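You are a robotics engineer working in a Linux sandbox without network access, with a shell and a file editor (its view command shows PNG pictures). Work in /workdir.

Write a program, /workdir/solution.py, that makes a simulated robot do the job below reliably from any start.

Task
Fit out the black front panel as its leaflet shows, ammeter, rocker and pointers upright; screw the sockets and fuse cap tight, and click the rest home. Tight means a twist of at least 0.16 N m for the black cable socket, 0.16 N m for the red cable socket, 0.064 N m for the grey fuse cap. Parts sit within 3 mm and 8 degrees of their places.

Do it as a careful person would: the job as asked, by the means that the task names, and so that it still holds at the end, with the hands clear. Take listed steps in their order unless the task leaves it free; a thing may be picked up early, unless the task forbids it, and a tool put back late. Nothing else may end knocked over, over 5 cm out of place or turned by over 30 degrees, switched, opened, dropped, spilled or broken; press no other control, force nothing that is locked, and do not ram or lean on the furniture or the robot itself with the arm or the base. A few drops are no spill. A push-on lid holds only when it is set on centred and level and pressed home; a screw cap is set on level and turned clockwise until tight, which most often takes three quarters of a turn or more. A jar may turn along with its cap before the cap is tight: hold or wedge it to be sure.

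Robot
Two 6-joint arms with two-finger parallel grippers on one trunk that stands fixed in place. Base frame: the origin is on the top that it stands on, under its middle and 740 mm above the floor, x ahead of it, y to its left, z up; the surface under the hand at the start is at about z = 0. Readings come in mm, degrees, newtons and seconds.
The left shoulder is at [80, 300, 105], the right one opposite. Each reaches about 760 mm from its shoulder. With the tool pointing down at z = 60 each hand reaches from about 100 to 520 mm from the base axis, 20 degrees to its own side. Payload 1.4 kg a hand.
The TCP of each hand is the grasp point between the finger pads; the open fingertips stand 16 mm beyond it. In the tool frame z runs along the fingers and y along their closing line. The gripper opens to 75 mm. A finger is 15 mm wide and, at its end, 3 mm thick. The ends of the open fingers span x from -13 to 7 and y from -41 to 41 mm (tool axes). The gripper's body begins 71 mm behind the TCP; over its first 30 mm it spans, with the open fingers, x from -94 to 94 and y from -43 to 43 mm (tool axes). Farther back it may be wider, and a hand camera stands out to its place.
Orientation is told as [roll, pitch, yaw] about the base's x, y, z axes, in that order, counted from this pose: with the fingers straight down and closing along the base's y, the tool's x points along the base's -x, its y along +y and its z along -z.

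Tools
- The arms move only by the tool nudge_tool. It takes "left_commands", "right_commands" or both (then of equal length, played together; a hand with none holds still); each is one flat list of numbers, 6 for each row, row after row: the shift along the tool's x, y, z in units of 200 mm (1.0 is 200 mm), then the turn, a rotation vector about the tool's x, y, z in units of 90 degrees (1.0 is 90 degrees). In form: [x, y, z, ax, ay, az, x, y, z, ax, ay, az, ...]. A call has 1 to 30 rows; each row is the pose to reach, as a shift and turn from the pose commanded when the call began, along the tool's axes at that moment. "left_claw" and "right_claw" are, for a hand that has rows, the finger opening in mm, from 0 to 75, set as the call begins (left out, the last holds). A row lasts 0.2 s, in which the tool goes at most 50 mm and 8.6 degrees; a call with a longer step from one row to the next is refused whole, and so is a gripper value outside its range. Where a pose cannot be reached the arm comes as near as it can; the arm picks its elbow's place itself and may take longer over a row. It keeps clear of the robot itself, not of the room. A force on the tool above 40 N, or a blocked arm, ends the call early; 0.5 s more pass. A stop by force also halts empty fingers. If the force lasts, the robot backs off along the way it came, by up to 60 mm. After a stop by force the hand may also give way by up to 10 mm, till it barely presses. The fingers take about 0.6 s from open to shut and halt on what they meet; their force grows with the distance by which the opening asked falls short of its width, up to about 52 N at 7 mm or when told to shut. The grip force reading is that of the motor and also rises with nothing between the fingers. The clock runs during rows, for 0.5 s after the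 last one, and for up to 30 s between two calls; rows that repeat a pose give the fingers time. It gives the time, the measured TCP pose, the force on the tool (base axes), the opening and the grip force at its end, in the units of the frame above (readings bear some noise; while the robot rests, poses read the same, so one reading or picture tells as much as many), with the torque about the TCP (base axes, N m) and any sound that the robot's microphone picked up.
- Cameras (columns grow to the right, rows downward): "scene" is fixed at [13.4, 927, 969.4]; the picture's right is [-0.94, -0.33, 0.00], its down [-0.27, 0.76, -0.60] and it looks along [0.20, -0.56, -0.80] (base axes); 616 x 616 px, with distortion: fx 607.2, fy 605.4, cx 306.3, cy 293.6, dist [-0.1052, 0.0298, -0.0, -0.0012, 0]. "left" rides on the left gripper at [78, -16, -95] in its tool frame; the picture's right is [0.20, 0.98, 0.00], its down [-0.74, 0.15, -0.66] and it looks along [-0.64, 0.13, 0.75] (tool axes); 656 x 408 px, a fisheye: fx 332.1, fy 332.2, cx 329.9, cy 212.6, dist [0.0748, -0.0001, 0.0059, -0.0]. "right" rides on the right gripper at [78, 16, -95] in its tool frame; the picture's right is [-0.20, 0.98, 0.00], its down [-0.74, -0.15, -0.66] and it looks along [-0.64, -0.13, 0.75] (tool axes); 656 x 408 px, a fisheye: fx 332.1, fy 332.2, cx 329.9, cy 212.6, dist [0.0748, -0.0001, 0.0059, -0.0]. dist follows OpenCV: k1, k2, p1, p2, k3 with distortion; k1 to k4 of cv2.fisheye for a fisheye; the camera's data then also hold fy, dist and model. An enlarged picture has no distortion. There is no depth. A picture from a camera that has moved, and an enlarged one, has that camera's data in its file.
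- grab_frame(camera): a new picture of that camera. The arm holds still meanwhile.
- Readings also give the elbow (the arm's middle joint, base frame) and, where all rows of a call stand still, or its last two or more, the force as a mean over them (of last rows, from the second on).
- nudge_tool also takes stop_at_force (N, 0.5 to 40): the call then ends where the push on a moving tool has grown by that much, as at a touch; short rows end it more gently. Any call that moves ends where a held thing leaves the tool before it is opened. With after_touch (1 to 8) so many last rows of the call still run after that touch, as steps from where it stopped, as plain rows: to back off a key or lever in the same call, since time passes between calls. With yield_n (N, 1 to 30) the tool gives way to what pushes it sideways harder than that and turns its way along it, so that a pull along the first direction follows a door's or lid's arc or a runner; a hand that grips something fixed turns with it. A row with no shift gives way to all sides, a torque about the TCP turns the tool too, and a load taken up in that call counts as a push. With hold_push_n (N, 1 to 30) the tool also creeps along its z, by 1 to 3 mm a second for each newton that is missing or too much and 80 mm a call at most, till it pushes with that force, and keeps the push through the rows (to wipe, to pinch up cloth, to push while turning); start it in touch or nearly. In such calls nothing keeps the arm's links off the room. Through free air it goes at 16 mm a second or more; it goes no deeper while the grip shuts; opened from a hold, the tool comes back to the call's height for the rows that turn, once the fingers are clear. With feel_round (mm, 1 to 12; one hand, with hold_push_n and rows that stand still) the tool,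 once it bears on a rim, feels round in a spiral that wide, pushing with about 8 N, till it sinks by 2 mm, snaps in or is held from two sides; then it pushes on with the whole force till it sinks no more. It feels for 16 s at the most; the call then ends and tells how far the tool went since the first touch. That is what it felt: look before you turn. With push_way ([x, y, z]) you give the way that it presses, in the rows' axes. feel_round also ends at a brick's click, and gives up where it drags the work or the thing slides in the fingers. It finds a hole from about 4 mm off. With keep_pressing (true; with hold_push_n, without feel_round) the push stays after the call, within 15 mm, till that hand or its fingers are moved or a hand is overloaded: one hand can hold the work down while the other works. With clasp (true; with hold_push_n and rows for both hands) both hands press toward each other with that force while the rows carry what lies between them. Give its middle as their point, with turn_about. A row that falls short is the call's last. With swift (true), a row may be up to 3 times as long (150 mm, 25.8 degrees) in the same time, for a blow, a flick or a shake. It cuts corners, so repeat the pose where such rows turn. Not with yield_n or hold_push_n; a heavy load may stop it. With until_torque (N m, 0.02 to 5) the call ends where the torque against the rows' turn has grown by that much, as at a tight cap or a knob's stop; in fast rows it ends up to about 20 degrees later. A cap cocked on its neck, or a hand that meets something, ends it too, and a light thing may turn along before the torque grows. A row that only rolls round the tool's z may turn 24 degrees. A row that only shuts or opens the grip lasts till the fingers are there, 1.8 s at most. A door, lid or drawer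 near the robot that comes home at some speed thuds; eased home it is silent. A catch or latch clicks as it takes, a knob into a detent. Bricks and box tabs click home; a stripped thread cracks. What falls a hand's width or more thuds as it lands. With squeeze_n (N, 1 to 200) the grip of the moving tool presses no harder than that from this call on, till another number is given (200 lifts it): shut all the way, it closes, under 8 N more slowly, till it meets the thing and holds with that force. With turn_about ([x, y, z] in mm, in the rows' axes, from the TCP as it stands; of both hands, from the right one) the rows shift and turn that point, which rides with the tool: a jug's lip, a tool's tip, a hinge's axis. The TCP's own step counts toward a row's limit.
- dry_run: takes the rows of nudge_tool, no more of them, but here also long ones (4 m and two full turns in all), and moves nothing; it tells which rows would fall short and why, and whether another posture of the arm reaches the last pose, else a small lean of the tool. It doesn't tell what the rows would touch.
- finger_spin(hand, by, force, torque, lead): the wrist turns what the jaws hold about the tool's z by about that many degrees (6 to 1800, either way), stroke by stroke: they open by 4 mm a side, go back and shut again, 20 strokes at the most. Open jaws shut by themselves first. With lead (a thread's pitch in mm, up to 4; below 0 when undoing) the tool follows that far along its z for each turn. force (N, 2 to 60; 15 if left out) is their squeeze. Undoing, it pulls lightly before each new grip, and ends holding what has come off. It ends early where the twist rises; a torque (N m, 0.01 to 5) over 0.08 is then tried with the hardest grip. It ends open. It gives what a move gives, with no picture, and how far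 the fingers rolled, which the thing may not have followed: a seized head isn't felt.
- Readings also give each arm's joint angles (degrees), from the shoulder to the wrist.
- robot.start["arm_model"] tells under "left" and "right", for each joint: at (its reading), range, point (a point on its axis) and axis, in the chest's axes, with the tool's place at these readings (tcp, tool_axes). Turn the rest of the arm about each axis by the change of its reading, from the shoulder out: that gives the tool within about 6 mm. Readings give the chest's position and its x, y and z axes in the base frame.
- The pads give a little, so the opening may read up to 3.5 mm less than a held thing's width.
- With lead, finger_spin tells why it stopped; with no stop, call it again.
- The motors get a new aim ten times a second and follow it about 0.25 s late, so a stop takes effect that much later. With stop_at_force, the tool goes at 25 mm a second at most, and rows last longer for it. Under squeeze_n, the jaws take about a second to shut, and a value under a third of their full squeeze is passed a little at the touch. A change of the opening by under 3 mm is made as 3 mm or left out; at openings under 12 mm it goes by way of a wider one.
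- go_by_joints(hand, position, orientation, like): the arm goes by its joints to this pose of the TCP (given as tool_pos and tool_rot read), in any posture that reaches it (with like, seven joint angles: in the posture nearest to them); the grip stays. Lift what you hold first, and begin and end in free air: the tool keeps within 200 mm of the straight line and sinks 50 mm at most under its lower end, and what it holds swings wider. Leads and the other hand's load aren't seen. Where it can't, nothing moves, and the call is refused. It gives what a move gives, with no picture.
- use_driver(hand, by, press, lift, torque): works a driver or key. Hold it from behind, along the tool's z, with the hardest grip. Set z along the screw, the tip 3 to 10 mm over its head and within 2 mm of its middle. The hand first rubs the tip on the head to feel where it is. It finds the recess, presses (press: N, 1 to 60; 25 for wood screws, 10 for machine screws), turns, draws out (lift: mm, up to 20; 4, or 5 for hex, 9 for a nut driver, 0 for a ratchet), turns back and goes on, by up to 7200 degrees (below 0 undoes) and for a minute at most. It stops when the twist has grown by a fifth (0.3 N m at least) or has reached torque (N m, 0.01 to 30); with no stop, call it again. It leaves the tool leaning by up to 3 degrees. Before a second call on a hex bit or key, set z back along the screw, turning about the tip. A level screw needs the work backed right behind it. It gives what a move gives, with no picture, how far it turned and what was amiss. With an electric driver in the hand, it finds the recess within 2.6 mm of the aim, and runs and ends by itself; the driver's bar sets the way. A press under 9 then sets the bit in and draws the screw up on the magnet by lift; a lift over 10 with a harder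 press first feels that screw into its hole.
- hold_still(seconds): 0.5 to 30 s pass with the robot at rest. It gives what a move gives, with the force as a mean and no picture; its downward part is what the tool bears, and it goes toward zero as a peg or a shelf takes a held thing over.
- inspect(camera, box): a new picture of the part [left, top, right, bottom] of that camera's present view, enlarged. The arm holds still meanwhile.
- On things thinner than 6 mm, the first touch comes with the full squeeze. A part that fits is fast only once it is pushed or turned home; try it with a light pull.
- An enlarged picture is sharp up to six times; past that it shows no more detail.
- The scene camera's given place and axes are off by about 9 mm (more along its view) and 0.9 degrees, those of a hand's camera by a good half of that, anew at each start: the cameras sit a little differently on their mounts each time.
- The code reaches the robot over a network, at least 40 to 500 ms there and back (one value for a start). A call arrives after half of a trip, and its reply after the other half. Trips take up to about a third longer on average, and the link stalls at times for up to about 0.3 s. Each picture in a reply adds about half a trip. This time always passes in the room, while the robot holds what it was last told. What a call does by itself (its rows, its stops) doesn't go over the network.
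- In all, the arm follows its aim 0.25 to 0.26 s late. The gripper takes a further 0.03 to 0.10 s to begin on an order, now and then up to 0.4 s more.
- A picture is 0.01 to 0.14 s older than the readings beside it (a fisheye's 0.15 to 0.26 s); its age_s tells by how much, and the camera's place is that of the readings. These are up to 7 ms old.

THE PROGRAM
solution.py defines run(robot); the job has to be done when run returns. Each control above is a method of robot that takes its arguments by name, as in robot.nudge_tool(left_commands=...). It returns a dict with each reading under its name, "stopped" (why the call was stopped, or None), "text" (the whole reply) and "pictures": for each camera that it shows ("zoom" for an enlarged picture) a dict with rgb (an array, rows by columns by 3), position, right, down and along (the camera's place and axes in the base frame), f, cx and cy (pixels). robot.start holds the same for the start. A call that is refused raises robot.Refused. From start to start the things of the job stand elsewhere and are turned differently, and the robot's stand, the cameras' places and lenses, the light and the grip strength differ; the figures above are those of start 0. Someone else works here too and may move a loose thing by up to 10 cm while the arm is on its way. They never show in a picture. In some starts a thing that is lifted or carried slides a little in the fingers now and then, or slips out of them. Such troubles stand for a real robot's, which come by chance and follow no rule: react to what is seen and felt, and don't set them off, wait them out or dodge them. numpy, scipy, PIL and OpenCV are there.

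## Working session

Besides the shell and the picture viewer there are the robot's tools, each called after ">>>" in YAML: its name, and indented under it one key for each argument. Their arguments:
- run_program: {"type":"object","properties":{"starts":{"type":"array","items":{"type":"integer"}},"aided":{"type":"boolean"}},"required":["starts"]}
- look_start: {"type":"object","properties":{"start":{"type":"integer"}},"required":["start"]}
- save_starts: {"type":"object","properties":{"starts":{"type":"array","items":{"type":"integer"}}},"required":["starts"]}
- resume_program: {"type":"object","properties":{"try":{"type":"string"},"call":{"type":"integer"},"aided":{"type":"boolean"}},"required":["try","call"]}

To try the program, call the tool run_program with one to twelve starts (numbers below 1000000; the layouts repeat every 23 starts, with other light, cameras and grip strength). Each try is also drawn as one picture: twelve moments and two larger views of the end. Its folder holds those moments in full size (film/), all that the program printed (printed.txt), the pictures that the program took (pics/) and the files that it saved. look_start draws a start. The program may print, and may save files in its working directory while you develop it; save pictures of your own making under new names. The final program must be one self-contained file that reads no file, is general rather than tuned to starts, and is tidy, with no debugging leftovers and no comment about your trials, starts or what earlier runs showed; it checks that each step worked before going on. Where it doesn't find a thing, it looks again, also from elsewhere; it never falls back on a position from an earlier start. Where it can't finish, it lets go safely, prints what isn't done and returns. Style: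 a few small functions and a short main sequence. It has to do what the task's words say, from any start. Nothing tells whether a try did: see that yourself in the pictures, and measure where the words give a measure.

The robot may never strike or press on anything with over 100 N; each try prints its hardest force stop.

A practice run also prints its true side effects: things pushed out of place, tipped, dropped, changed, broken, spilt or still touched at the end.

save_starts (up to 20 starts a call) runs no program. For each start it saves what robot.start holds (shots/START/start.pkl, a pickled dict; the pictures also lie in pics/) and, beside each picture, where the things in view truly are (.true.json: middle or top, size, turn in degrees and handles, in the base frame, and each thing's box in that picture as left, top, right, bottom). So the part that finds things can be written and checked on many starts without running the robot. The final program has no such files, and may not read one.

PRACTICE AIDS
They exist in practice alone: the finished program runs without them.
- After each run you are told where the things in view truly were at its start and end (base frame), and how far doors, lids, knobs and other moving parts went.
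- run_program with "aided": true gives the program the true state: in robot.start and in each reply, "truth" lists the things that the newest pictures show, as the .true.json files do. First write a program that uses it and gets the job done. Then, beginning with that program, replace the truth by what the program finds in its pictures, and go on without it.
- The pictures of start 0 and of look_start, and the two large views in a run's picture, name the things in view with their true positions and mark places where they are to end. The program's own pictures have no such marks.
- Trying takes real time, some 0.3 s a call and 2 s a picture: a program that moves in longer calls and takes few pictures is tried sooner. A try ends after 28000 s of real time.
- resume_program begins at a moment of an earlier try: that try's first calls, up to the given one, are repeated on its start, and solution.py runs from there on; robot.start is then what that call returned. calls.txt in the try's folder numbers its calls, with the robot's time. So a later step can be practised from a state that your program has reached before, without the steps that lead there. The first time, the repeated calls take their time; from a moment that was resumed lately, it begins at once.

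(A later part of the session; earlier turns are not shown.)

View /workdir/tmp/m0.png

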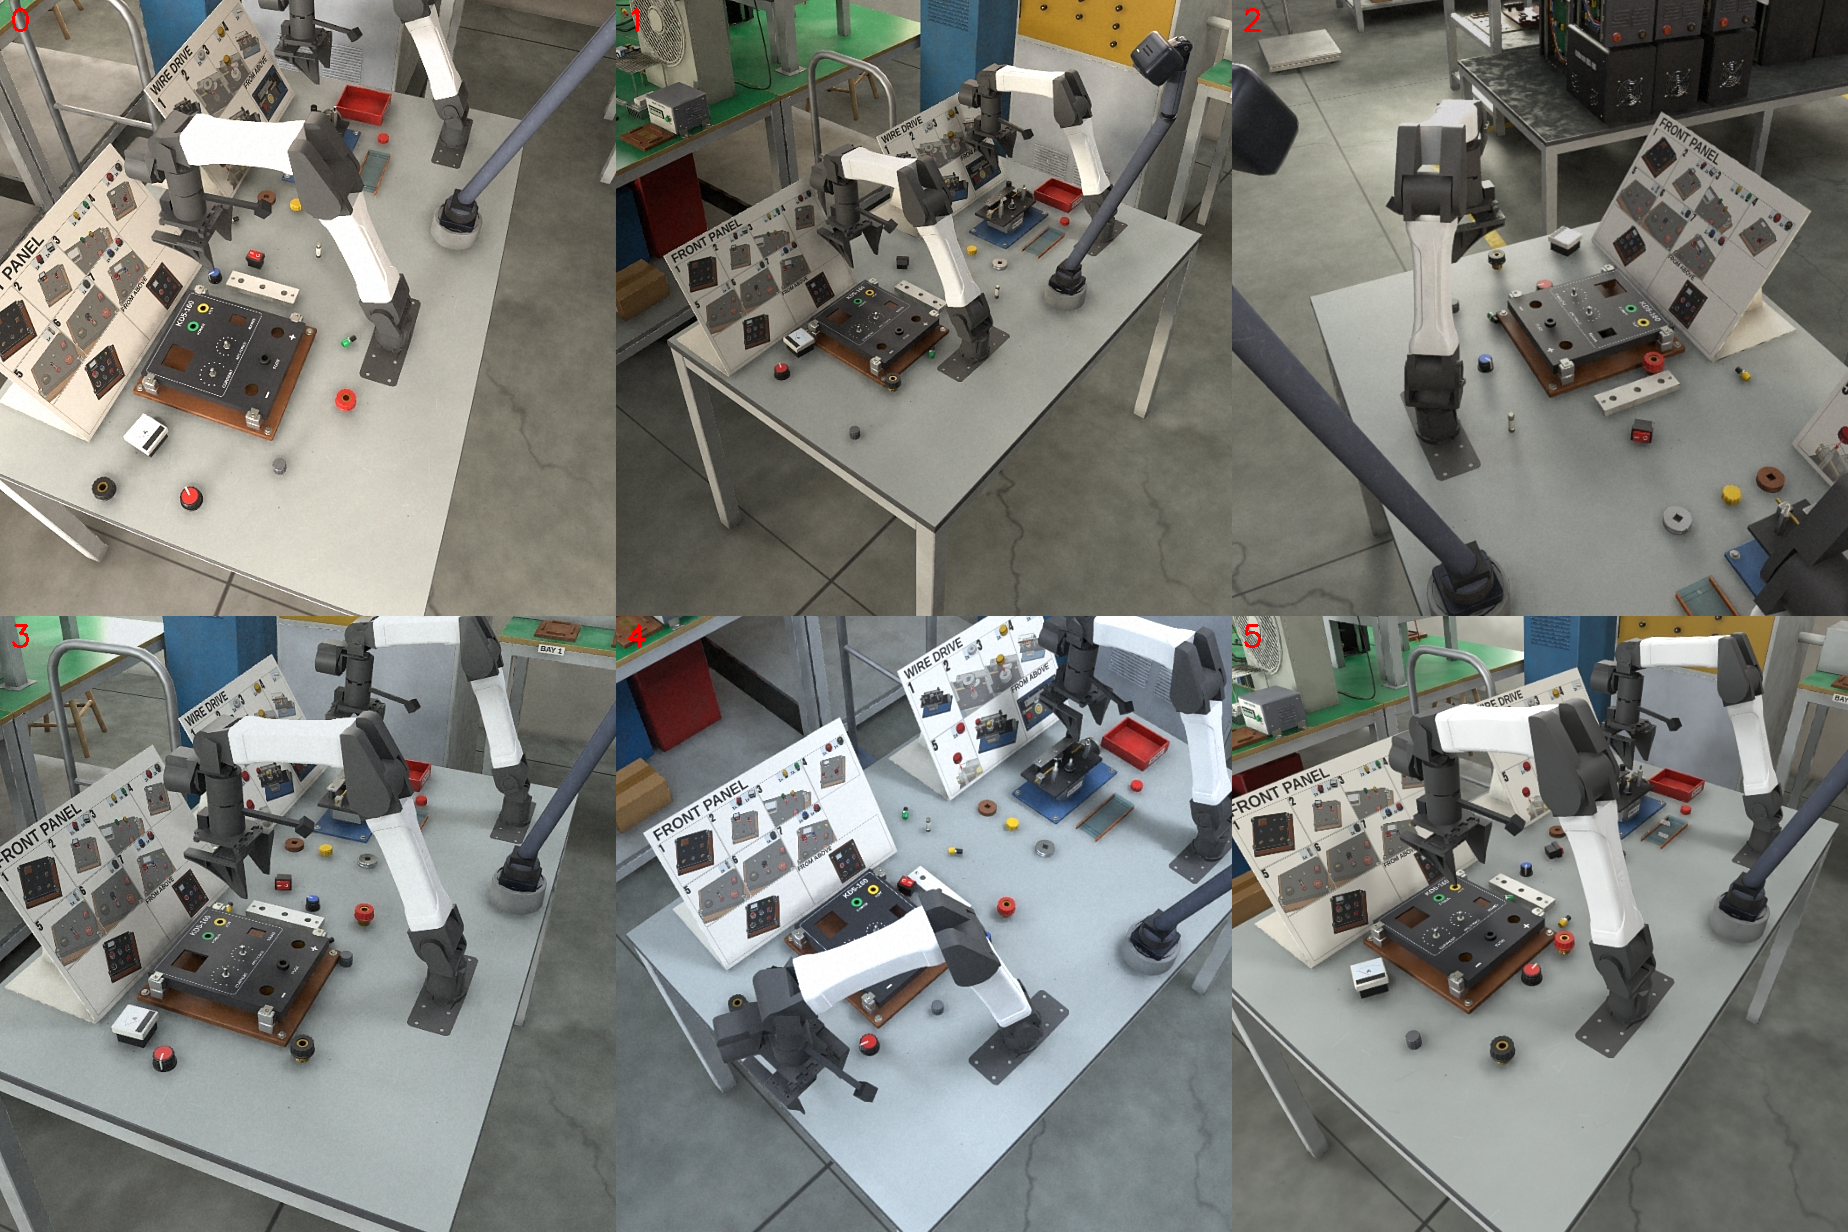

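View /workdir/tmp/m6.png

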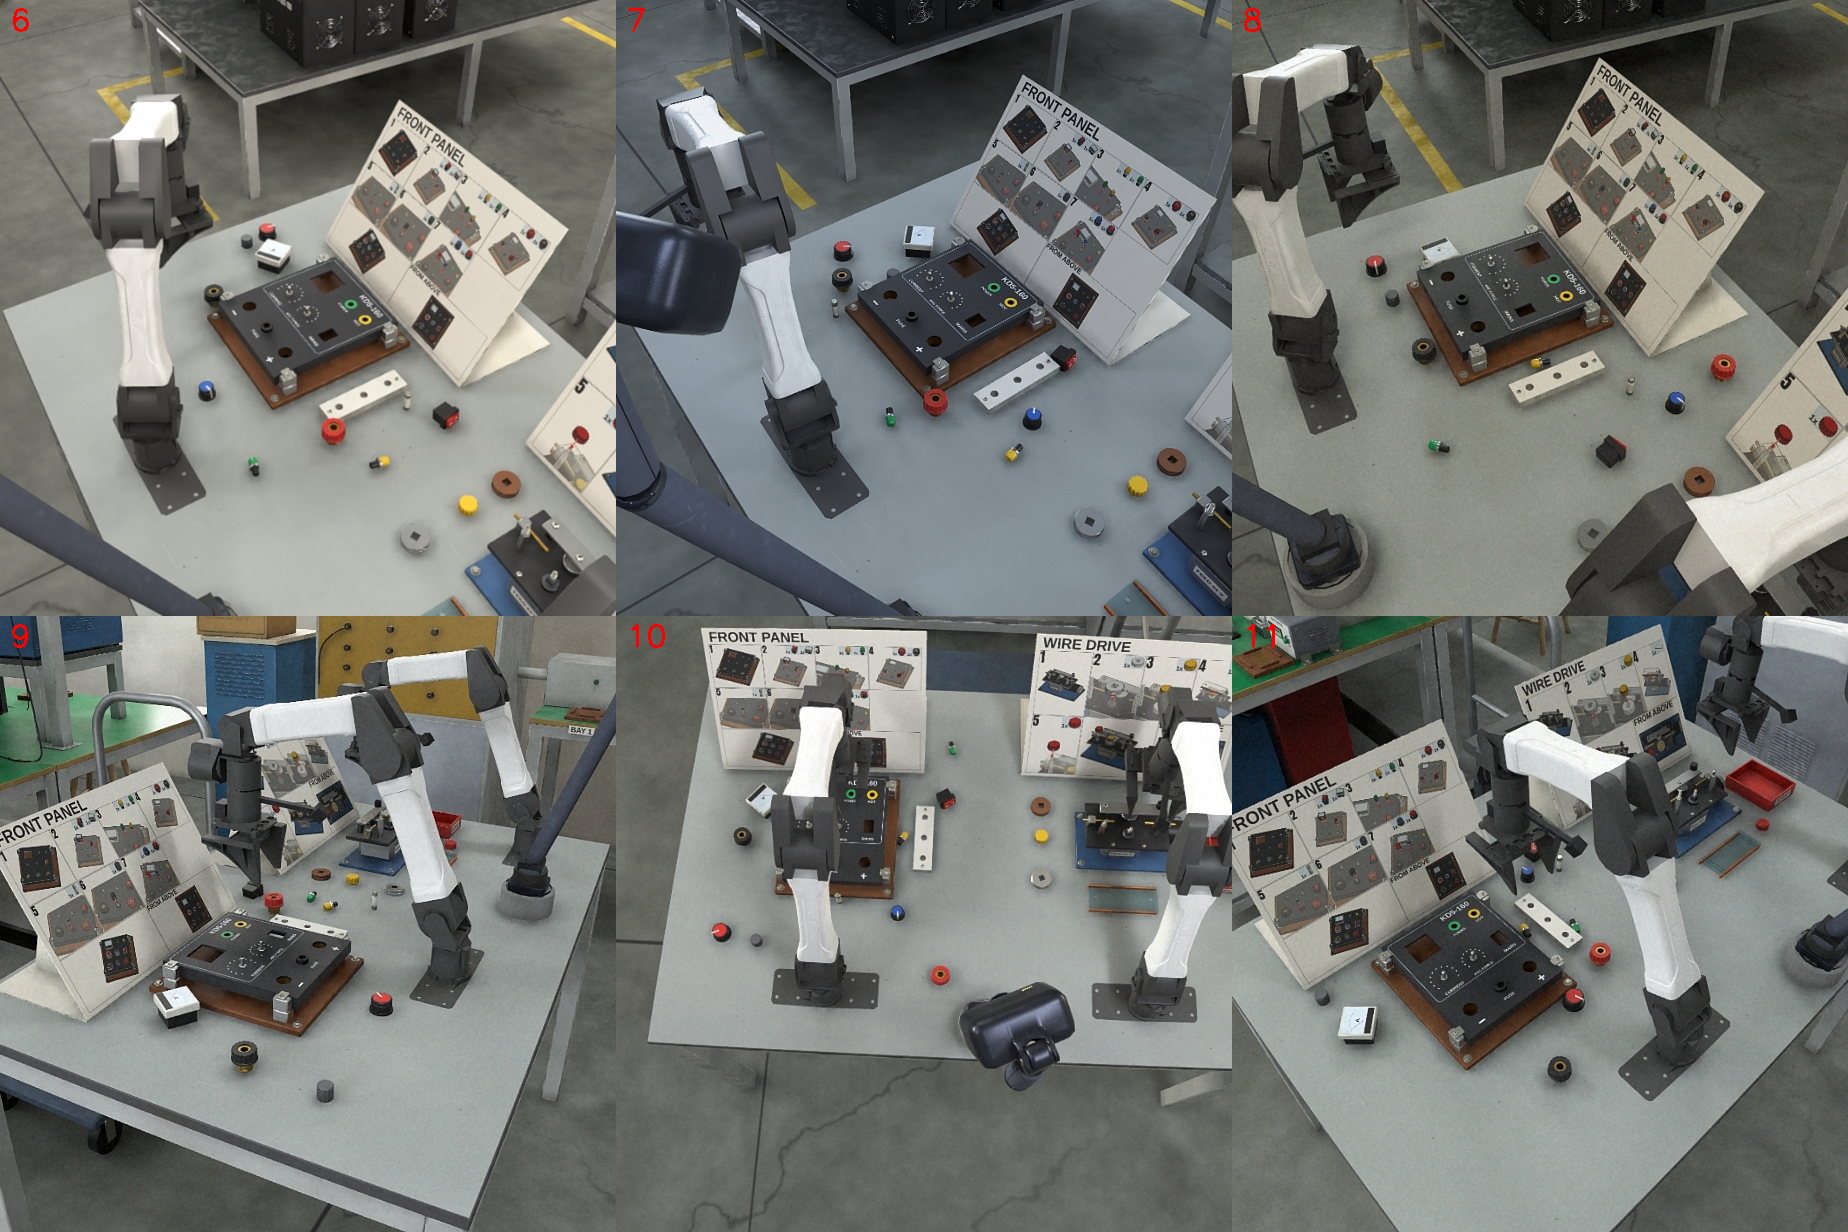

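```bash
cd /workdir; python3 - <<'E'
import json,collections
D=collections.defaultdict(dict)
for s in range(40):
    for c in ['scene','left','right']:
        for t in json.load(open(f'/workdir/shots/{s}/pics/000_{c}.true.json'))['things']:
            D[t['name']][s%23]=t
names=['panel fuse','ammeter','mains rocker','green lamp lens','yellow lamp lens','black cable socket','red cable socket','grey fuse cap','red pointer knob','blue pointer knob']
print('  ',[n[:10] for n in names])
for s in range(23):
    print(s,' | '.join('%d,%d t%d'%(D[n][s]['centre'][0],D[n][s]['centre'][1],D[n][s]['tilt']) if s in D[n] else '-' for n in names))
for s in range(23):
    print(s,[ (D[n][s]['centre'][:2]) for n in ['drive leaflet','yellow roller knob','red guard knob'] if s in D[n]])
E
cat > solution.py <<'E'
import numpy as np
from PIL import Image
def run(robot):
    print(robot.start.get('truth'))
    for i,b in enumerate([[40,170,240,370],[40,240,140,340],[90,215,190,315],[140,180,240,280],[60,280,160,380],[130,240,230,340],[190,270,340,400]]):
        r=robot.inspect(camera='scene',box=b)
        print(r['text'])
        print({k:(v if k!='rgb' else v.shape) for k,v in r['pictures']['zoom'].items()})
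E
```

```text
   ['panel fuse', 'ammeter', 'mains rock', 'green lamp', 'yellow lam', 'black cabl', 'red cable ', 'grey fuse ', 'red pointe', 'blue point']
0 250,160 t0 | 388,633 t0 | 363,223 t0 | 132,339 t95 | 454,132 t95 | 409,738 t0 | 100,463 t0 | 166,605 t0 | 278,700 t0 | 426,283 t0
1 132,107 t0 | 375,546 t0 | 397,155 t82 | 128,370 t95 | 240,89 t95 | 129,505 t0 | - | 102,656 t0 | 346,629 t0 | 156,150 t0
2 161,247 t0 | 459,660 t0 | 337,152 t82 | 235,505 t95 | 557,190 t95 | 306,660 t0 | 426,265 t0 | 181,567 t0 | 356,542 t0 | 177,397 t0
3 580,112 t0 | 462,580 t0 | 421,135 t82 | 279,269 t95 | 480,248 t95 | 213,524 t0 | 241,183 t0 | 231,300 t0 | 394,612 t0 | 344,175 t0
4 508,76 t0 | 391,502 t0 | 425,218 t0 | 572,80 t95 | 425,81 t95 | 445,615 t0 | 252,122 t0 | 198,365 t0 | 231,499 t0 | 237,200 t0
5 220,99 t0 | 411,520 t0 | 412,22 t82 | 384,215 t95 | 256,199 t95 | 150,494 t0 | 215,257 t0 | 269,556 t0 | 218,344 t0 | 416,114 t0
6 423,182 t0 | 413,582 t0 | 460,133 t82 | 170,205 t95 | 327,118 t95 | 273,544 t0 | 295,191 t0 | 396,657 t0 | 442,662 t0 | 172,365 t0
7 226,513 t0 | 433,569 t0 | 463,222 t82 | 183,288 t95 | 291,137 t95 | 270,563 t0 | 246,263 t0 | 351,529 t0 | 315,636 t0 | 349,164 t0
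8 458,63 t0 | 315,441 t0 | 380,-15 t82 | 178,100 t95 | 367,167 t95 | 217,256 t0 | 595,26 t0 | 213,394 t0 | 213,481 t0 | 503,13 t0
9 256,136 t0 | 375,604 t0 | 489,187 t82 | 378,154 t95 | 330,174 t95 | 229,659 t0 | 418,232 t0 | 110,664 t0 | 120,447 t0 | 327,319 t0
10 235,288 t0 | 437,456 t0 | 465,89 t82 | 588,80 t95 | 373,173 t95 | 357,490 t0 | 91,86 t0 | 146,440 t0 | 159,510 t0 | 214,173 t0
11 460,171 t0 | 406,647 t0 | 521,185 t0 | 336,251 t95 | 385,322 t95 | 147,468 t0 | 256,271 t0 | 498,662 t0 | 225,361 t0 | 486,229 t0
12 487,524 t0 | 455,608 t0 | 508,102 t82 | 226,260 t95 | 290,119 t95 | 194,343 t0 | 491,166 t0 | 249,660 t0 | 372,611 t0 | 132,184 t0
13 398,124 t0 | 356,640 t0 | 454,259 t90 | 205,334 t95 | 220,466 t95 | 259,580 t0 | 168,222 t0 | 387,551 t0 | 332,534 t0 | 262,193 t0
14 500,111 t0 | 391,567 t0 | 423,145 t82 | 252,268 t95 | 472,531 t95 | 466,671 t0 | 217,122 t0 | 199,428 t0 | 196,487 t0 | 324,127 t0
15 410,123 t0 | 335,408 t0 | 310,-105 t82 | 381,10 t95 | 194,78 t95 | 269,493 t0 | 447,14 t0 | 216,548 t0 | 224,430 t0 | 271,-39 t0
16 279,148 t0 | 361,625 t0 | 368,228 t0 | 173,227 t95 | 159,412 t95 | 377,707 t0 | 429,262 t0 | 433,590 t0 | 139,620 t0 | 202,281 t0
17 209,167 t0 | 462,567 t0 | 444,270 t0 | 522,114 t95 | 345,123 t95 | 209,527 t0 | 215,418 t0 | 329,544 t0 | 367,672 t0 | 128,380 t0
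18 478,228 t0 | 375,547 t0 | 508,27 t82 | 502,147 t95 | 493,97 t95 | 203,412 t0 | 262,213 t0 | 120,423 t0 | 458,577 t0 | 185,299 t0
19 478,211 t0 | 383,631 t0 | 373,142 t82 | 444,155 t95 | 485,566 t95 | 150,333 t0 | 174,435 t0 | 218,576 t0 | 277,656 t0 | 187,273 t0
20 233,577 t0 | 449,603 t0 | 523,108 t82 | 322,126 t95 | 348,266 t95 | 262,220 t0 | 144,179 t0 | 325,658 t0 | 295,607 t0 | 172,433 t0
21 174,149 t0 | 424,453 t0 | 437,56 t82 | 178,215 t95 | 427,105 t95 | 379,528 t0 | 52,141 t0 | 246,433 t0 | 332,414 t0 | 115,6 t0
22 480,323 t0 | 441,604 t0 | 526,123 t82 | 397,186 t95 | 228,467 t95 | 364,662 t0 | 432,311 t0 | 389,718 t0 | 167,549 t0 | 162,408 t0
0 [[579.0, -125.0], [340.0, 45.0], [220.0, -235.0]]
1 [[529.0, -175.0], [290.0, -5.0], [170.0, -285.0]]
2 [[629.0, -175.0], [390.0, -5.0], [270.0, -285.0]]
3 [[629.0, -175.0], [390.0, -5.0], [270.0, -285.0]]
4 [[629.0, -225.0], [390.0, -55.0], [270.0, -335.0]]
5 [[629.0, -225.0], [390.0, -55.0], [270.0, -335.0]]
6 [[629.0, -175.0], [390.0, -5.0], [270.0, -285.0]]
7 [[629.0, -175.0], [390.0, -5.0], [270.0, -285.0]]
8 [[629.0, -275.0], [390.0, -105.0], [270.0, -385.0]]
9 [[579.0, -125.0], [340.0, 45.0], [220.0, -235.0]]
10 [[629.0, -275.0], [390.0, -105.0], [270.0, -385.0]]
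11 [[390.0, 45.0], [270.0, -235.0]]
12 [[629.0, -175.0], [390.0, -5.0], [270.0, -285.0]]
13 [[629.0, -175.0], [390.0, -5.0], [270.0, -285.0]]
14 [[629.0, -175.0], [390.0, -5.0], [270.0, -285.0]]
15 [[579.0, -325.0], [340.0, -155.0]]
16 [[579.0, -125.0], [340.0, 45.0], [220.0, -235.0]]
17 [[629.0, -175.0], [390.0, -5.0], [270.0, -285.0]]
18 [[629.0, -225.0], [390.0, -55.0], [270.0, -335.0]]
19 [[629.0, -175.0], [390.0, -5.0], [270.0, -285.0]]
20 [[629.0, -175.0], [390.0, -5.0], [270.0, -285.0]]
21 [[579.0, -325.0], [340.0, -155.0], [220.0, -435.0]]
22 [[629.0, -125.0], [390.0, 45.0], [270.0, -235.0]]
```

>>> run_program:
  starts: [1]
  aided: true

```text
start 1: the program ran to its end; ended at 1 s after 7 calls; force stops 0; side effects: none; picture: runs/004_start1/film.png
truly, at the start (base frame, mm): panel fuse middle [132.0, 107.0, 19.0], turned -100.0 degrees; ammeter middle [375.0, 546.0, 18.0], turned 172.0 degrees; mains rocker middle [397.0, 155.0, 12.0], turned 123.0 degrees; green lamp lens middle [128.0, 370.0, 8.0], turned 124.0 degrees; yellow lamp lens middle [240.0, 89.0, 8.0], turned -149.0 degrees; black cable socket middle [129.0, 505.0, 17.0], turned 13.0 degrees; grey fuse cap middle [102.0, 656.0, 10.0], turned 63.0 degrees; red pointer knob middle [346.0, 629.0, 11.0], turned -118.0 degrees; drive leaflet middle [529.0, -175.0, 133.0], turned -90.0 degrees; red scrap tray middle [250.0, -390.0, 15.0], turned -90.0 degrees; panel leaflet middle [525.0, 500.0, 133.0], turned -90.0 degrees; red guard knob middle [170.0, -285.0, 9.0], turned 180.0 degrees; clear roller guard middle [165.0, -165.0, 6.0], turned -90.0 degrees; worn drive roller middle [360.0, -5.0, 6.0], turned -90.0 degrees; yellow roller knob middle [290.0, -5.0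, 9.0], turned 180.0 degrees; new drive roller middle [200.0, -5.0, 6.0], turned -65.0 degrees
truly, at the end (base frame, mm): panel fuse middle [132.0, 107.0, 19.0], turned -100.0 degrees; ammeter middle [375.0, 546.0, 18.0], turned 172.0 degrees; mains rocker middle [397.0, 155.0, 12.0], turned 123.0 degrees; green lamp lens middle [128.0, 370.0, 8.0], turned 124.0 degrees; yellow lamp lens middle [240.0, 89.0, 8.0], turned -149.0 degrees; black cable socket middle [129.0, 505.0, 17.0], turned 13.0 degrees; grey fuse cap middle [102.0, 656.0, 10.0], turned 63.0 degrees; red pointer knob middle [346.0, 629.0, 11.0], turned -118.0 degrees; drive leaflet middle [529.0, -175.0, 133.0], turned -90.0 degrees; red scrap tray middle [250.0, -390.0, 15.0], turned -90.0 degrees; panel leaflet middle [525.0, 500.0, 133.0], turned -90.0 degrees; red guard knob middle [170.0, -285.0, 9.0], turned 180.0 degrees; clear roller guard middle [165.0, -165.0, 6.0], turned -90.0 degrees; worn drive roller middle [360.0, -5.0, 6.0], turned -90.0 degrees; yellow roller knob middle [290.0, -5.0, 9.0], turned 180.0 degrees; new drive roller middle [200.0, -5.0, 6.0], turned -65.0 degrees
 -5.0, 6.0], 'size': [40.0, 40.0, 12.0], 'yaw': -90.0, 'tilt': 0, 'foot_top_z': [0.0, 12.0]}, {'name': 'yellow roller knob', 'centre': [290.0, -5.0, 9.0], 'size': [27.0, 27.0, 17.0], 'yaw': 180.0, 'tilt': 0, 'foot_top_z': [0.0, 17.0]}, {'name': 'new drive roller', 'centre': [200.0, -5.0, 6.0], 'size': [40.0, 40.0, 12.0], 'yaw': -65.0, 'tilt': 0, 'foot_top_z': [0.0, 12.0]}]
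3.02 times; it has an f, cx and cy of its own
{'position': array([-633.8, 1368.8, 1207.2]), 'right': array([-0.7807, -0.625 ,  0.    ]), 'down': array([-0.3978,  0.497 , -0.7712]), 'along': array([ 0.482 , -0.602 , -0.6366]), 'f': 2316.1, 'cx': 816.4, 'cy': 380.8, 'age_s': 0.042, 'rgb': (616, 616, 3)}
6.01 times; it has an f, cx and cy of its own
{'position': array([-633.8, 1368.8, 1207.2]), 'right': array([-0.7807, -0.625 ,  0.    ]), 'down': array([-0.3978,  0.497 , -0.7712]), 'along': array([ 0.482 , -0.602 , -0.6366]), 'f': 4606.4, 'cx': 1620.2, 'cy': 329.8, 'age_s': 0.059, 'rgb': (616, 616, 3)}
6.06 times; it has an f, cx and cy of its own
{'position': array([-633.8, 1368.8, 1207.2]), 'right': array([-0.7807, -0.625 ,  0.    ]), 'down': array([-0.3978,  0.497 , -0.7712]), 'along': array([ 0.482 , -0.602 , -0.6366]), 'f': 4642.2, 'cx': 1321.9, 'cy': 483.3, 'age_s': 0.085, 'rgb': (616, 616, 3)}
6.09 times; it has an f, cx and cy of its own
{'position': array([-633.8, 1368.8, 1207.2]), 'right': array([-0.7807, -0.625 ,  0.    ]), 'down': array([-0.3978,  0.497 , -0.7712]), 'along': array([ 0.482 , -0.602 , -0.6366]), 'f': 4666.4, 'cx': 1019.7, 'cy': 698.8, 'age_s': 0.101, 'rgb': (616, 616, 3)}
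6.03 times; it has an f, cx and cy of its own
{'position': array([-633.8, 1368.8, 1207.2]), 'right': array([-0.7807, -0.625 ,  0.    ]), 'down': array([-0.3978,  0.497 , -0.7712]), 'along': array([ 0.482 , -0.602 , -0.6366]), 'f': 4618.3, 'cx': 1501.0, 'cy': 85.2, 'age_s': 0.05, 'rgb': (616, 616, 3)}
6.11 times; it has an f, cx and cy of its own
{'position': array([-633.8, 1368.8, 1207.2]), 'right': array([-0.7807, -0.625 ,  0.    ]), 'down': array([-0.3978,  0.497 , -0.7712]), 'along': array([ 0.482 , -0.602 , -0.6366]), 'f': 4678.6, 'cx': 1082.2, 'cy': 329.9, 'age_s': 0.057, 'rgb': (616, 616, 3)}
4.09 times; it has an f, cx and cy of its own
{'position': array([-633.8, 1368.8, 1207.2]), 'right': array([-0.7807, -0.625 ,  0.    ]), 'down': array([-0.3978,  0.497 , -0.7712]), 'along': array([ 0.482 , -0.602 , -0.6366]), 'f': 3133.7, 'cx': 477.5, 'cy': 137.2, 'age_s': 0.063, 'rgb': (616, 616, 3)}
```

```bash
cd /workdir; ls -R runs/004_start1; cat runs/004_start1/calls.txt; python3 - <<'E'
import cv2,glob,numpy as np
fs=sorted(glob.glob('runs/004_start1/pics/*zoom*.png'))
print(fs)
ims=[cv2.imread(f) for f in fs]
cv2.imwrite('tmp/z.png',np.vstack([np.hstack(ims[1:4]),np.hstack(ims[4:7])]))
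E
```

```text
runs/004_start1:
calls.txt
film
film.png
pics
printed.txt
solution.py

runs/004_start1/film:
00_0s.png
01_0s.png
02_0s.png
03_0s.png
04_0s.png
05_0s.png
06_1s.png
07_1s.png
08_1s.png
09_1s.png
10_1s.png
11_1s.png

runs/004_start1/pics:
000_left.json
000_left.png
000_right.json
000_right.png
000_scene.json
000_scene.png
001_zoom.json
001_zoom.png
002_zoom.json
002_zoom.png
003_zoom.json
003_zoom.png
004_zoom.json
004_zoom.png
005_zoom.json
005_zoom.png
006_zoom.json
006_zoom.png
007_zoom.json
007_zoom.png
1 0.1 s inspect
2 0.2 s inspect
3 0.4 s inspect
4 0.5 s inspect
5 0.7 s inspect
6 0.8 s inspect
7 1.0 s inspect
['runs/004_start1/pics/001_zoom.png', 'runs/004_start1/pics/002_zoom.png', 'runs/004_start1/pics/003_zoom.png', 'runs/004_start1/pics/004_zoom.png', 'runs/004_start1/pics/005_zoom.png', 'runs/004_start1/pics/006_zoom.png', 'runs/004_start1/pics/007_zoom.png']
```

View /workdir/tmp/z.png

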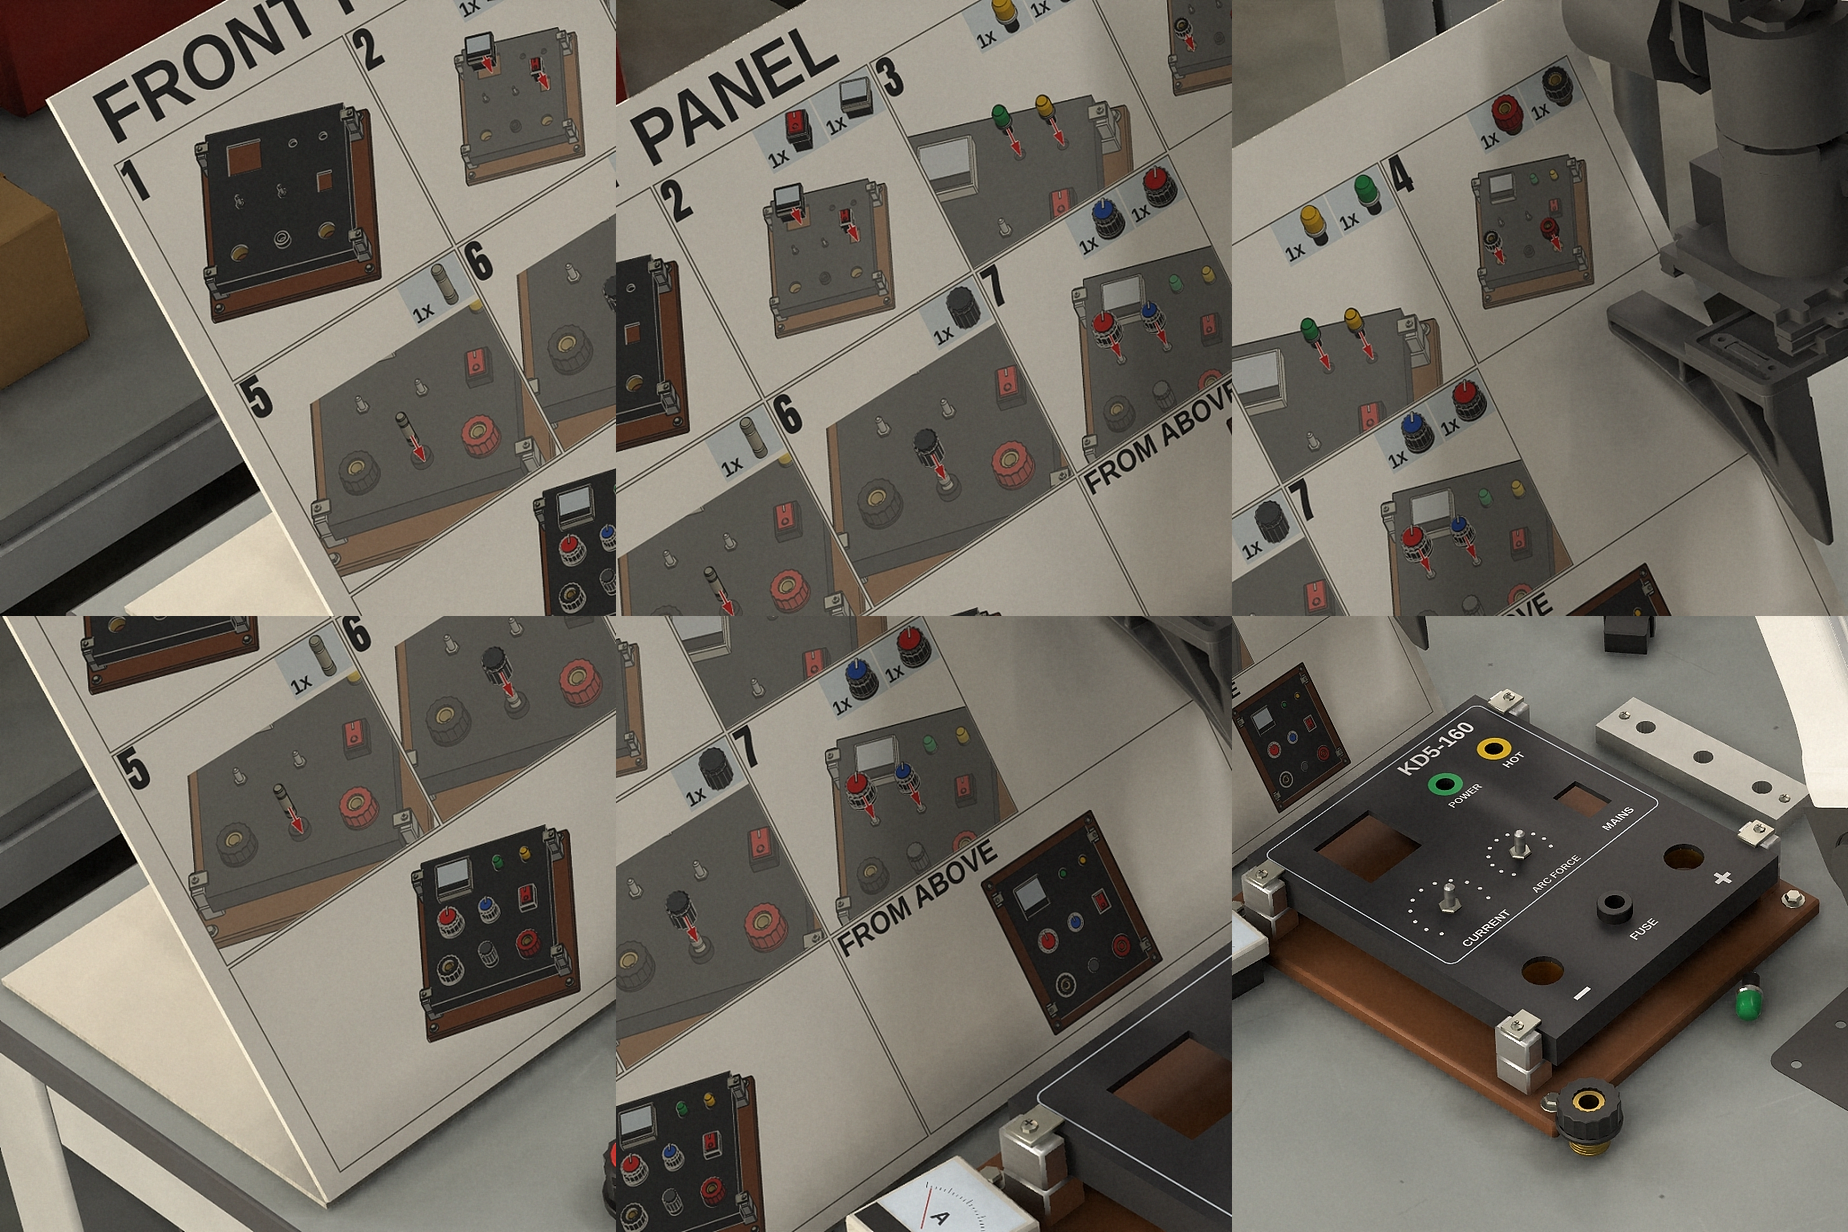

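```bash
cd /workdir; mkdir -p dev; cat > dev/kin0.py <<'E'
import pickle,numpy as np
from scipy.spatial.transform import Rotation as Rot
np.set_printoptions(precision=2,suppress=True,linewidth=150)
def fk(m,q):
    R=np.eye(3);t=np.zeros(3);pts=[];axs=[]
    for i in range(7):
        a=np.array(m['axis'][i]);p=np.array(m['point'][i])
        pts.append(R@p+t);axs.append(R@a)
        if i==2: continue
        Ri=Rot.from_rotvec(a/np.linalg.norm(a)*np.radians(q[i]-m['at'][i])).as_matrix()
        t=t+R@(p-Ri@p);R=R@Ri
    return R@np.array(m['tcp'])+t,R@np.array(m['tool_axes']).T,np.array(pts),np.array(axs)
for s in [0,1,2,7]:
    st=pickle.load(open(f'shots/{s}/start.pkl','rb'))
    for h in ['left','right']:
        m=st['arm_model'][h]
        p,R,pts,axs=fk(m,[0,0,0,90,0,90,0])
        print(s,h,m['at'],p,R.T.ravel());
        if s in(0,2): print(np.c_[pts,axs])
E
python3 dev/kin0.py; python3 -c "
import cv2,scipy,numpy;print(cv2.__version__,scipy.__version__,numpy.__version__)"; which gcc g++ cc; python3 -c "import matplotlib" ; python3 -c "import torch"; python3 -c "import mujoco"
```

```text
0 left [0.35, 25.21, 0.0, 75.64, 80.01, 89.69, 0.41] [565.32 300.07 279.96] [-0. -0. -1. -0.  1.  0.  1.  0. -0.]
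[[ 60.   300.   -40.9    0.     0.    -1.  ]
 [ 80.   300.02   0.    -0.     1.     0.  ]
 [ 80.   300.02   0.     0.     0.     0.  ]
 [ 80.03 300.01 264.06  -0.     1.     0.  ]
 [325.02 299.95 324.05  -0.     1.     0.  ]
 [399.04 299.98 363.47   0.    -0.     1.  ]
 [434.34 300.03 324.    -1.    -0.     0.  ]]
0 right [0.4, 25.86, 0.0, 73.73, 81.63, 89.79, 0.37] [ 565.26 -300.06  280.08] [ 0.  0. -1.  0.  1.  0.  1. -0.  0.]
[[  60.   -300.    -40.9     0.      0.      1.  ]
 [  80.   -299.94    0.      0.      1.      0.  ]
 [  80.   -299.94    0.      0.      0.      0.  ]
 [  79.94 -299.93  264.01    0.      1.     -0.  ]
 [ 324.97 -299.99  324.07    0.      1.      0.  ]
 [ 399.04 -300.06  363.56   -0.     -0.     -1.  ]
 [ 434.29 -300.01  324.1     1.     -0.      0.  ]]
1 left [0.37, 25.23, 0.0, 76.3, 78.88, 89.88, 0.46] [565.32 299.98 279.98] [-0.  0. -1.  0.  1.  0.  1.  0. -0.]
1 right [0.39, 25.58, 0.0, 73.69, 81.87, 89.83, 0.06] [ 565.36 -300.03  279.91] [-0.  0. -1.  0.  1. -0.  1. -0. -0.]
2 left [-61.97, 21.25, 0.0, 81.09, 77.05, 90.39, -61.86] [565.27 300.03 280.  ] [ 0. -0. -1. -0.  1. -0.  1.  0. -0.]
[[ 60.   300.   -40.9    0.     0.    -1.  ]
 [ 79.95 299.97  -0.    -0.     1.     0.  ]
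 [ 79.95 299.97  -0.     0.     0.     0.  ]
 [ 79.98 299.96 264.07  -0.     1.     0.  ]
 [325.01 299.97 324.02  -0.     1.    -0.  ]
 [398.93 300.01 363.54  -0.    -0.     1.  ]
 [434.21 299.98 323.96  -1.    -0.     0.  ]]
2 right [0.37, 25.92, 0.0, 73.59, 81.79, 89.75, 0.42] [ 565.3  -300.02  280.1 ] [ 0. -0. -1.  0.  1. -0.  1.  0.  0.]
[[  60.   -300.    -40.9     0.      0.      1.  ]
 [  80.   -299.93    0.     -0.      1.      0.  ]
 [  80.   -299.93    0.      0.      0.      0.  ]
 [  79.98 -299.98  264.05   -0.      1.     -0.  ]
 [ 324.94 -300.    324.05   -0.      1.     -0.  ]
 [ 398.96 -300.05  363.64   -0.     -0.     -1.  ]
 [ 434.26 -300.04  324.13    1.      0.      0.  ]]
7 left [-78.15, 16.52, 0.0, 84.77, 78.48, 90.46, -78.0] [565.34 300.08 279.85] [-0.  0. -1. -0.  1. -0.  1.  0. -0.]
7 right [0.4, 25.95, 0.0, 73.53, 81.77, 89.72, 0.42] [ 565.37 -300.01  279.93] [-0.  0. -1.  0.  1.  0.  1. -0. -0.]
4.12.0 1.16.1 2.3.5which: no gcc in (/usr/local/sbin:/usr/local/bin:/usr/sbin:/usr/bin:/sbin:/bin)
which: no g++ in (/usr/local/sbin:/usr/local/bin:/usr/sbin:/usr/bin:/sbin:/bin)
which: no cc in (/usr/local/sbin:/usr/local/bin:/usr/sbin:/usr/bin:/sbin:/bin)
Traceback (most recent call last):
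  File "<string>", line 1, in <module>
    import matplotlib
ModuleNotFoundError: No module named 'matplotlib'
Traceback (most recent call last):
  File "<string>", line 1, in <module>
    import torch
ModuleNotFoundError: No module named 'torch'
```

```bash
cd /workdir; cat > dev/lib0.py <<'E'
import numpy as np, cv2, pickle
from scipy.spatial.transform import Rotation as Rot
np.set_printoptions(precision=1,suppress=True,linewidth=170)
R0=np.diag([-1.,1,-1])
def rpy(r,p,y): return Rot.from_euler('xyz',[r,p,y],degrees=True).as_matrix()@R0
def to_rpy(R): return Rot.from_matrix(R@R0).as_euler('xyz',degrees=True)
def rv(v): return Rot.from_rotvec(np.radians(v)).as_matrix()
def logr(R): return np.degrees(Rot.from_matrix(R).as_rotvec())
def fk(q):
    """q: 6 angles, left arm -> p,R"""
    q1,q2,q3,q4,q5,q6=q
    A=rv([0,0,-q1]); p=np.array([60,300,105.])+A@[20,0,0]
    A=A@rv([0,q2,0]); p=p+A@[0,0,264]
    A=A@rv([0,q3-90,0]); p=p+A@[245,0,60]
    A=A@rv([0,q4,0]); p=p+A@[74,0,0]
    A=A@rv([0,0,q5-90])@rv([-q6,0,0]); p=p+A@[166.3,0,-44]
    return p,A@np.array([[0,0,1],[0,1,0],[-1,0,0.]])
LO=np.array([-148,-88,2,-88,2,-118.]);HI=np.array([173,118,175,88,178,118.])
def ik(p,R):
    W=p-166.3*R[:,2]-44*R[:,0]-[60,300,105]
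    az=np.arctan2(W[1],W[0]); A=rv([0,0,np.degrees(az)])
    w=A.T@W; z=A.T@R[:,2]
    pitch=np.arctan2(-z[2],z[0])
    if pitch<-np.pi/2: pitch+=2*np.pi
    q5=90+np.degrees(np.arcsin(np.clip(z[1],-1,1)))
    r=w[0]-20-74*np.cos(pitch); h=w[2]+74*np.sin(pitch)
    d=np.hypot(r,h); L=np.hypot(245,60)
    c=(d*d+264**2-L*L)/(2*d*264)
    if abs(c)>1: return None
    q2=90-np.degrees(np.arctan2(h,r)+np.arccos(c))
    fore=np.degrees(np.arctan2(-(h-264*np.cos(np.radians(q2))),r-264*np.sin(np.radians(q2)))+np.arctan2(60,245))
    q=[-np.degrees(az),q2,fore-q2+90,np.degrees(pitch)-fore,q5,0]
    q[5]=logr(fk(q)[1].T@R)[2]*-1
    return np.array(q)
def ok(q,m=0): return q is not None and (q>LO+m).all() and (q<HI-m).all()
class Arm:
    def __init__(s,robot,hand='left'):
        s.r=robot;s.h=hand;s.log=[];s.take(robot.start);s.cp,s.cR=s.p.copy(),s.R.copy()
    def take(s,rep):
        s.rep=rep;h=s.h
        s.p=np.array(rep[h+'_tool_pos']);s.R=rpy(*rep[h+'_tool_rot']);s.F=np.array(rep[h+'_ft_force'])
        s.q=np.delete(rep[h+'_joint angles'],2);s.w=rep[h+'_width']
        s.log.append({k:v for k,v in rep.items() if k not in('pictures','arm_model')})
        return rep
    def rows(s,poses,claw=None,**kw):
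        out=[]
        for p,R in poses: out+=list(s.cR.T@(p-s.cp)/200)+list(logr(s.cR.T@R)/90)
        a={s.h+'_commands':[float(x) for x in out]}
        if claw is not None: a[s.h+'_claw']=claw
        rep=s.take(s.r.nudge_tool(**a,**kw));s.cp,s.cR=poses[-1]
        return rep
    def line(s,p,R,step=40,astep=8,hold=0,**kw):
        p=np.array(p,float);w=logr(s.cR.T@R)
        n=int(max(np.linalg.norm(p-s.cp)/step,np.linalg.norm(w)/astep))+1
        ps=[(s.cp+(p-s.cp)*k/n,s.cR@rv(w*k/n)) for k in range(1,n+1)]+[(p,R)]*hold
        for i in range(0,len(ps),30): rep=s.rows(ps[i:i+30],**kw)
        return rep
    def show(s,tag=''):
        print(tag,'t',s.rep['clock'],'cmd',s.cp,'err',s.p-s.cp,logr(s.R@s.cR.T),'F',s.F,'w',s.w,'q',s.q,s.rep['stopped'] or '')
E
cat > dev/e1.py <<'E'
def run(robot):
    a=Arm(robot)
    r=a.line([380,300,200],rpy(0,-12,0)); print(r['text']); print(r.keys(), r['pictures'].keys()); a.show()
    r=robot.grab_frame(camera='left'); print(r['text'],r.keys())
    r=robot.inspect(camera='left',box=[228,100,428,300]); print(r['text'],{k:(v if k!='rgb' else v.shape) for k,v in r['pictures']['zoom'].items()})
    r=robot.inspect(camera='left',box=[0,0,656,408]); print(r['text'],{k:(v if k!='rgb' else v.shape) for k,v in r['pictures']['zoom'].items()})
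    r=robot.inspect(camera='left',box=[0,0,100,62]); print(r['text'],{k:(v if k!='rgb' else v.shape) for k,v in r['pictures']['zoom'].items()})
    for p,e in [([260,420,150],(0,0,30)),([300,440,110],(0,0,0)),([330,440,110],(0,0,90)),([330,400,120],(-35,0,90)),([330,470,110],(0,0,-60))]:
        print(ik(np.array(p,float),rpy(*e)))
        a.line(p,rpy(*e)); a.show()
        robot.grab_frame(camera='left')
    robot.grab_frame(camera='scene')
    robot.inspect(camera='scene',box=[100,200,350,450])
    a.line([330,470,110],rpy(0,0,-60),claw=0,hold=4); a.show()
    robot.grab_frame(camera='left')
    robot.inspect(camera='scene',box=[100,200,350,450])
E
cat dev/lib0.py dev/e1.py > solution.py; python3 -c "
exec(open('dev/lib0.py').read())
for q in ([0.3, 25.2, 75.6, 80.0, 89.7, 0.4],[-61.97, 21.25, 81.09, 77.05, 90.39, -61.86],[30,10,100,40,120,50]):
    p,R=fk(q);print(p,to_rpy(R),ik(p,R))
for p,e in [([380,300,200],(0,-12,0)),([260,420,150],(0,0,30)),([300,440,110],(0,0,0)),([330,440,110],(0,0,90)),([330,400,120],(-35,0,90)),([330,470,110],(0,0,-60))]: print(ik(np.array(p,float),rpy(*e)))
"
```

```text
[396.9 297.1 117.2] [-0.3  0.8  0.1] [ 0.3 25.2 75.6 80.  89.7  0.4]
[189.1 627.4 117.1] [0.7 0.1 0.1] [-62.   21.2  81.1  77.1  90.4 -61.9]
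[441.6 142.  120. ] [ -7.9 -40.8  31.2] [ 30.  10. 100.  40. 120.  50.]
[-0.  11.8 73.2 82.9 90.  -0. ]
[-30.8   1.3  97.6  81.1  90.   -0.8]
[-26.2   9.8  97.4  72.9  90.  -26.2]
[-34.3  12.   94.7  73.3  90.   55.7]
[-39.5 -17.3 129.2  39.7  68.6  56. ]
[-24.3  10.6  96.4  73.   90.  -84.3]
```

>>> run_program:
  starts: [0]

```text
start 0: the program ran to its end; ended at 21 s after 20 calls; force stops 0; side effects: none; picture: runs/005_start0/film.png
truly, at the start (base frame, mm): panel fuse middle [250.0, 160.0, 19.0], turned 104.0 degrees; ammeter middle [388.0, 633.0, 18.0], turned -103.0 degrees; mains rocker middle [363.0, 223.0, 17.0], turned -92.0 degrees; green lamp lens middle [132.0, 339.0, 8.0], turned 52.0 degrees; yellow lamp lens middle [454.0, 132.0, 8.0], turned 40.0 degrees; black cable socket middle [409.0, 738.0, 17.0], turned -79.0 degrees; red cable socket middle [100.0, 463.0, 17.0], turned 90.0 degrees; grey fuse cap middle [166.0, 605.0, 10.0], turned -132.0 degrees; red pointer knob middle [278.0, 700.0, 11.0], turned -130.0 degrees; blue pointer knob middle [426.0, 283.0, 11.0], turned -34.0 degrees; red scrap tray middle [300.0, -340.0, 15.0], turned -90.0 degrees; red guard knob middle [220.0, -235.0, 9.0], turned 180.0 degrees; panel leaflet middle [568.0, 458.0, 133.0], turned -93.0 degrees; drive leaflet middle [579.0, -125.0, 133.0], turned -90.0 degrees; worn drive roller middle [410.0, 45.0, 6.0], turned -90.0 degrees; yellow roller knob middle [340.0, 45.0, 9.0], turned 180.0 degrees
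truly, at the end (base frame, mm): panel fuse middle [250.0, 160.0, 19.0], turned 104.0 degrees; ammeter middle [388.0, 633.0, 18.0], turned -103.0 degrees; mains rocker middle [363.0, 223.0, 17.0], turned -92.0 degrees; green lamp lens middle [132.0, 339.0, 8.0], turned 52.0 degrees; yellow lamp lens middle [454.0, 132.0, 8.0], turned 40.0 degrees; black cable socket middle [409.0, 738.0, 17.0], turned -79.0 degrees; red cable socket middle [100.0, 463.0, 17.0], turned 90.0 degrees; grey fuse cap middle [166.0, 605.0, 10.0], turned -132.0 degrees; red pointer knob middle [278.0, 700.0, 11.0], turned -130.0 degrees; red scrap tray middle [300.0, -340.0, 15.0], turned -90.0 degrees; red guard knob middle [220.0, -235.0, 9.0], turned 180.0 degrees; panel leaflet middle [568.0, 458.0, 133.0], turned -93.0 degrees; drive leaflet middle [579.0, -125.0, 133.0], turned -90.0 degrees; clear roller guard middle [215.0, -115.0, 6.0], turned -90.0 degrees; worn drive roller middle [410.0, 45.0, 6.0], turned -90.0 degrees; yellow roller knob middle [340.0, 45.0, 9.0], turned 180.0 degrees
0]
chest position: [-0.1, -0.1, 105.1]
chest axes: [[1.0, 0.0, 0.0], [0.0, 1.0, 0.0], [0.0, 0.0, 1.0]]
dict_keys(['stopped', 'text', 'clock', 'left_tool_pos', 'left_tool_rot', 'left_ft_force', 'left_torque', 'left_width', 'left_grip_force', 'left_joint angles', 'left_elbow', 'right_tool_pos', 'right_tool_rot', 'right_ft_force', 'right_torque', 'right_width', 'right_grip_force', 'right_joint angles', 'right_elbow', "left joints allow a turn about the tool's z of", 'chest position', 'chest axes', 'pictures']) dict_keys([])
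 t 1.4 cmd [380. 300. 200.] err [ 0.3 -0.9 -3.9] [-0.3  0.4 -0.1] F [-4.1  0.2 -3.8] w 75.1 q [ 0.  12.  74.  82.4 89.7  0. ] 
taken dict_keys(['stopped', 'text', 'taken', 'pictures'])
3.11 times; it has an f, cx and cy of its own {'position': array([284.6, 283.3, 274.6]), 'right': array([-0.2,  1. , -0. ]), 'down': array([0.6, 0.2, 0.8]), 'along': array([ 0.8,  0.1, -0.6]), 'f': 1031.2, 'cx': 334.3, 'cy': 370.9, 'age_s': 0.221, 'rgb': (656, 656, 3)}
0.64 times; it has an f, cx and cy of its own {'position': array([284.6, 283.3, 274.6]), 'right': array([-0.2,  1. , -0. ]), 'down': array([0.6, 0.2, 0.8]), 'along': array([ 0.8,  0.1, -0.6]), 'f': 211.7, 'cx': 331.3, 'cy': 339.0, 'age_s': 0.196, 'rgb': (656, 656, 3)}
2.74 times; it has an f, cx and cy of its own {'position': array([284.6, 283.3, 274.6]), 'right': array([-0.2,  1. , -0. ]), 'down': array([0.6, 0.2, 0.8]), 'along': array([ 0.8,  0.1, -0.6]), 'f': 908.6, 'cx': 1422.3, 'cy': 1037.0, 'age_s': 0.208, 'rgb': (656, 656, 3)}
[-30.8   1.3  97.6  81.1  90.   -0.8]
 t 4.5 cmd [260. 420. 150.] err [ 4.  -0.9 -1.2] [-0.2 -0.1 -0.1] F [1.7 0.4 0.3] w 75.1 q [-30.4   1.9  97.3  80.8  89.8  -0.5] 
[-26.2   9.8  97.4  72.9  90.  -26.2]
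 t 6.5 cmd [300. 440. 110.] err [-0.7  0.5 -0.1] [-0.2  0.1  0.5] F [-4.2 -1.8 -1.4] w 75.1 q [-26.5   9.9  97.3  73.   89.9 -26. ] 
[-34.3  12.   94.7  73.3  90.   55.7]
 t 9.9 cmd [330. 440. 110.] err [ 0.3  1.3 -0.9] [-0.3  0.2 -0.8] F [ 1.1  0.1 -0.8] w 75.1 q [-34.4  12.6  94.3  73.4  89.9  54.8] 
[-39.5 -17.3 129.2  39.7  68.6  56. ]
 t 12.0 cmd [330. 400. 120.] err [0.5 0.6 0.1] [ 0.1  0.5 -0.3] F [2.6 1.9 2. ] w 75.1 q [-39.4 -16.7 128.5  40.3  68.8  55.6] 
[-24.3  10.6  96.4  73.   90.  -84.3]
 t 16.9 cmd [330. 470. 110.] err [ 0.5  0.6 -0.2] [-0.5  0.1  0.6] F [1.9 1.  0.4] w 75.1 q [-24.6  11.1  95.8  73.4  89.6 -84. ] 
 t 20.0 cmd [330. 470. 110.] err [-0.4  0.3 -1. ] [-0.3  0.2  0.3] F [ 0.  -0.2 -0.8] w 0.0 q [-24.5  10.9  96.3  73.2  89.8 -84.2]
```

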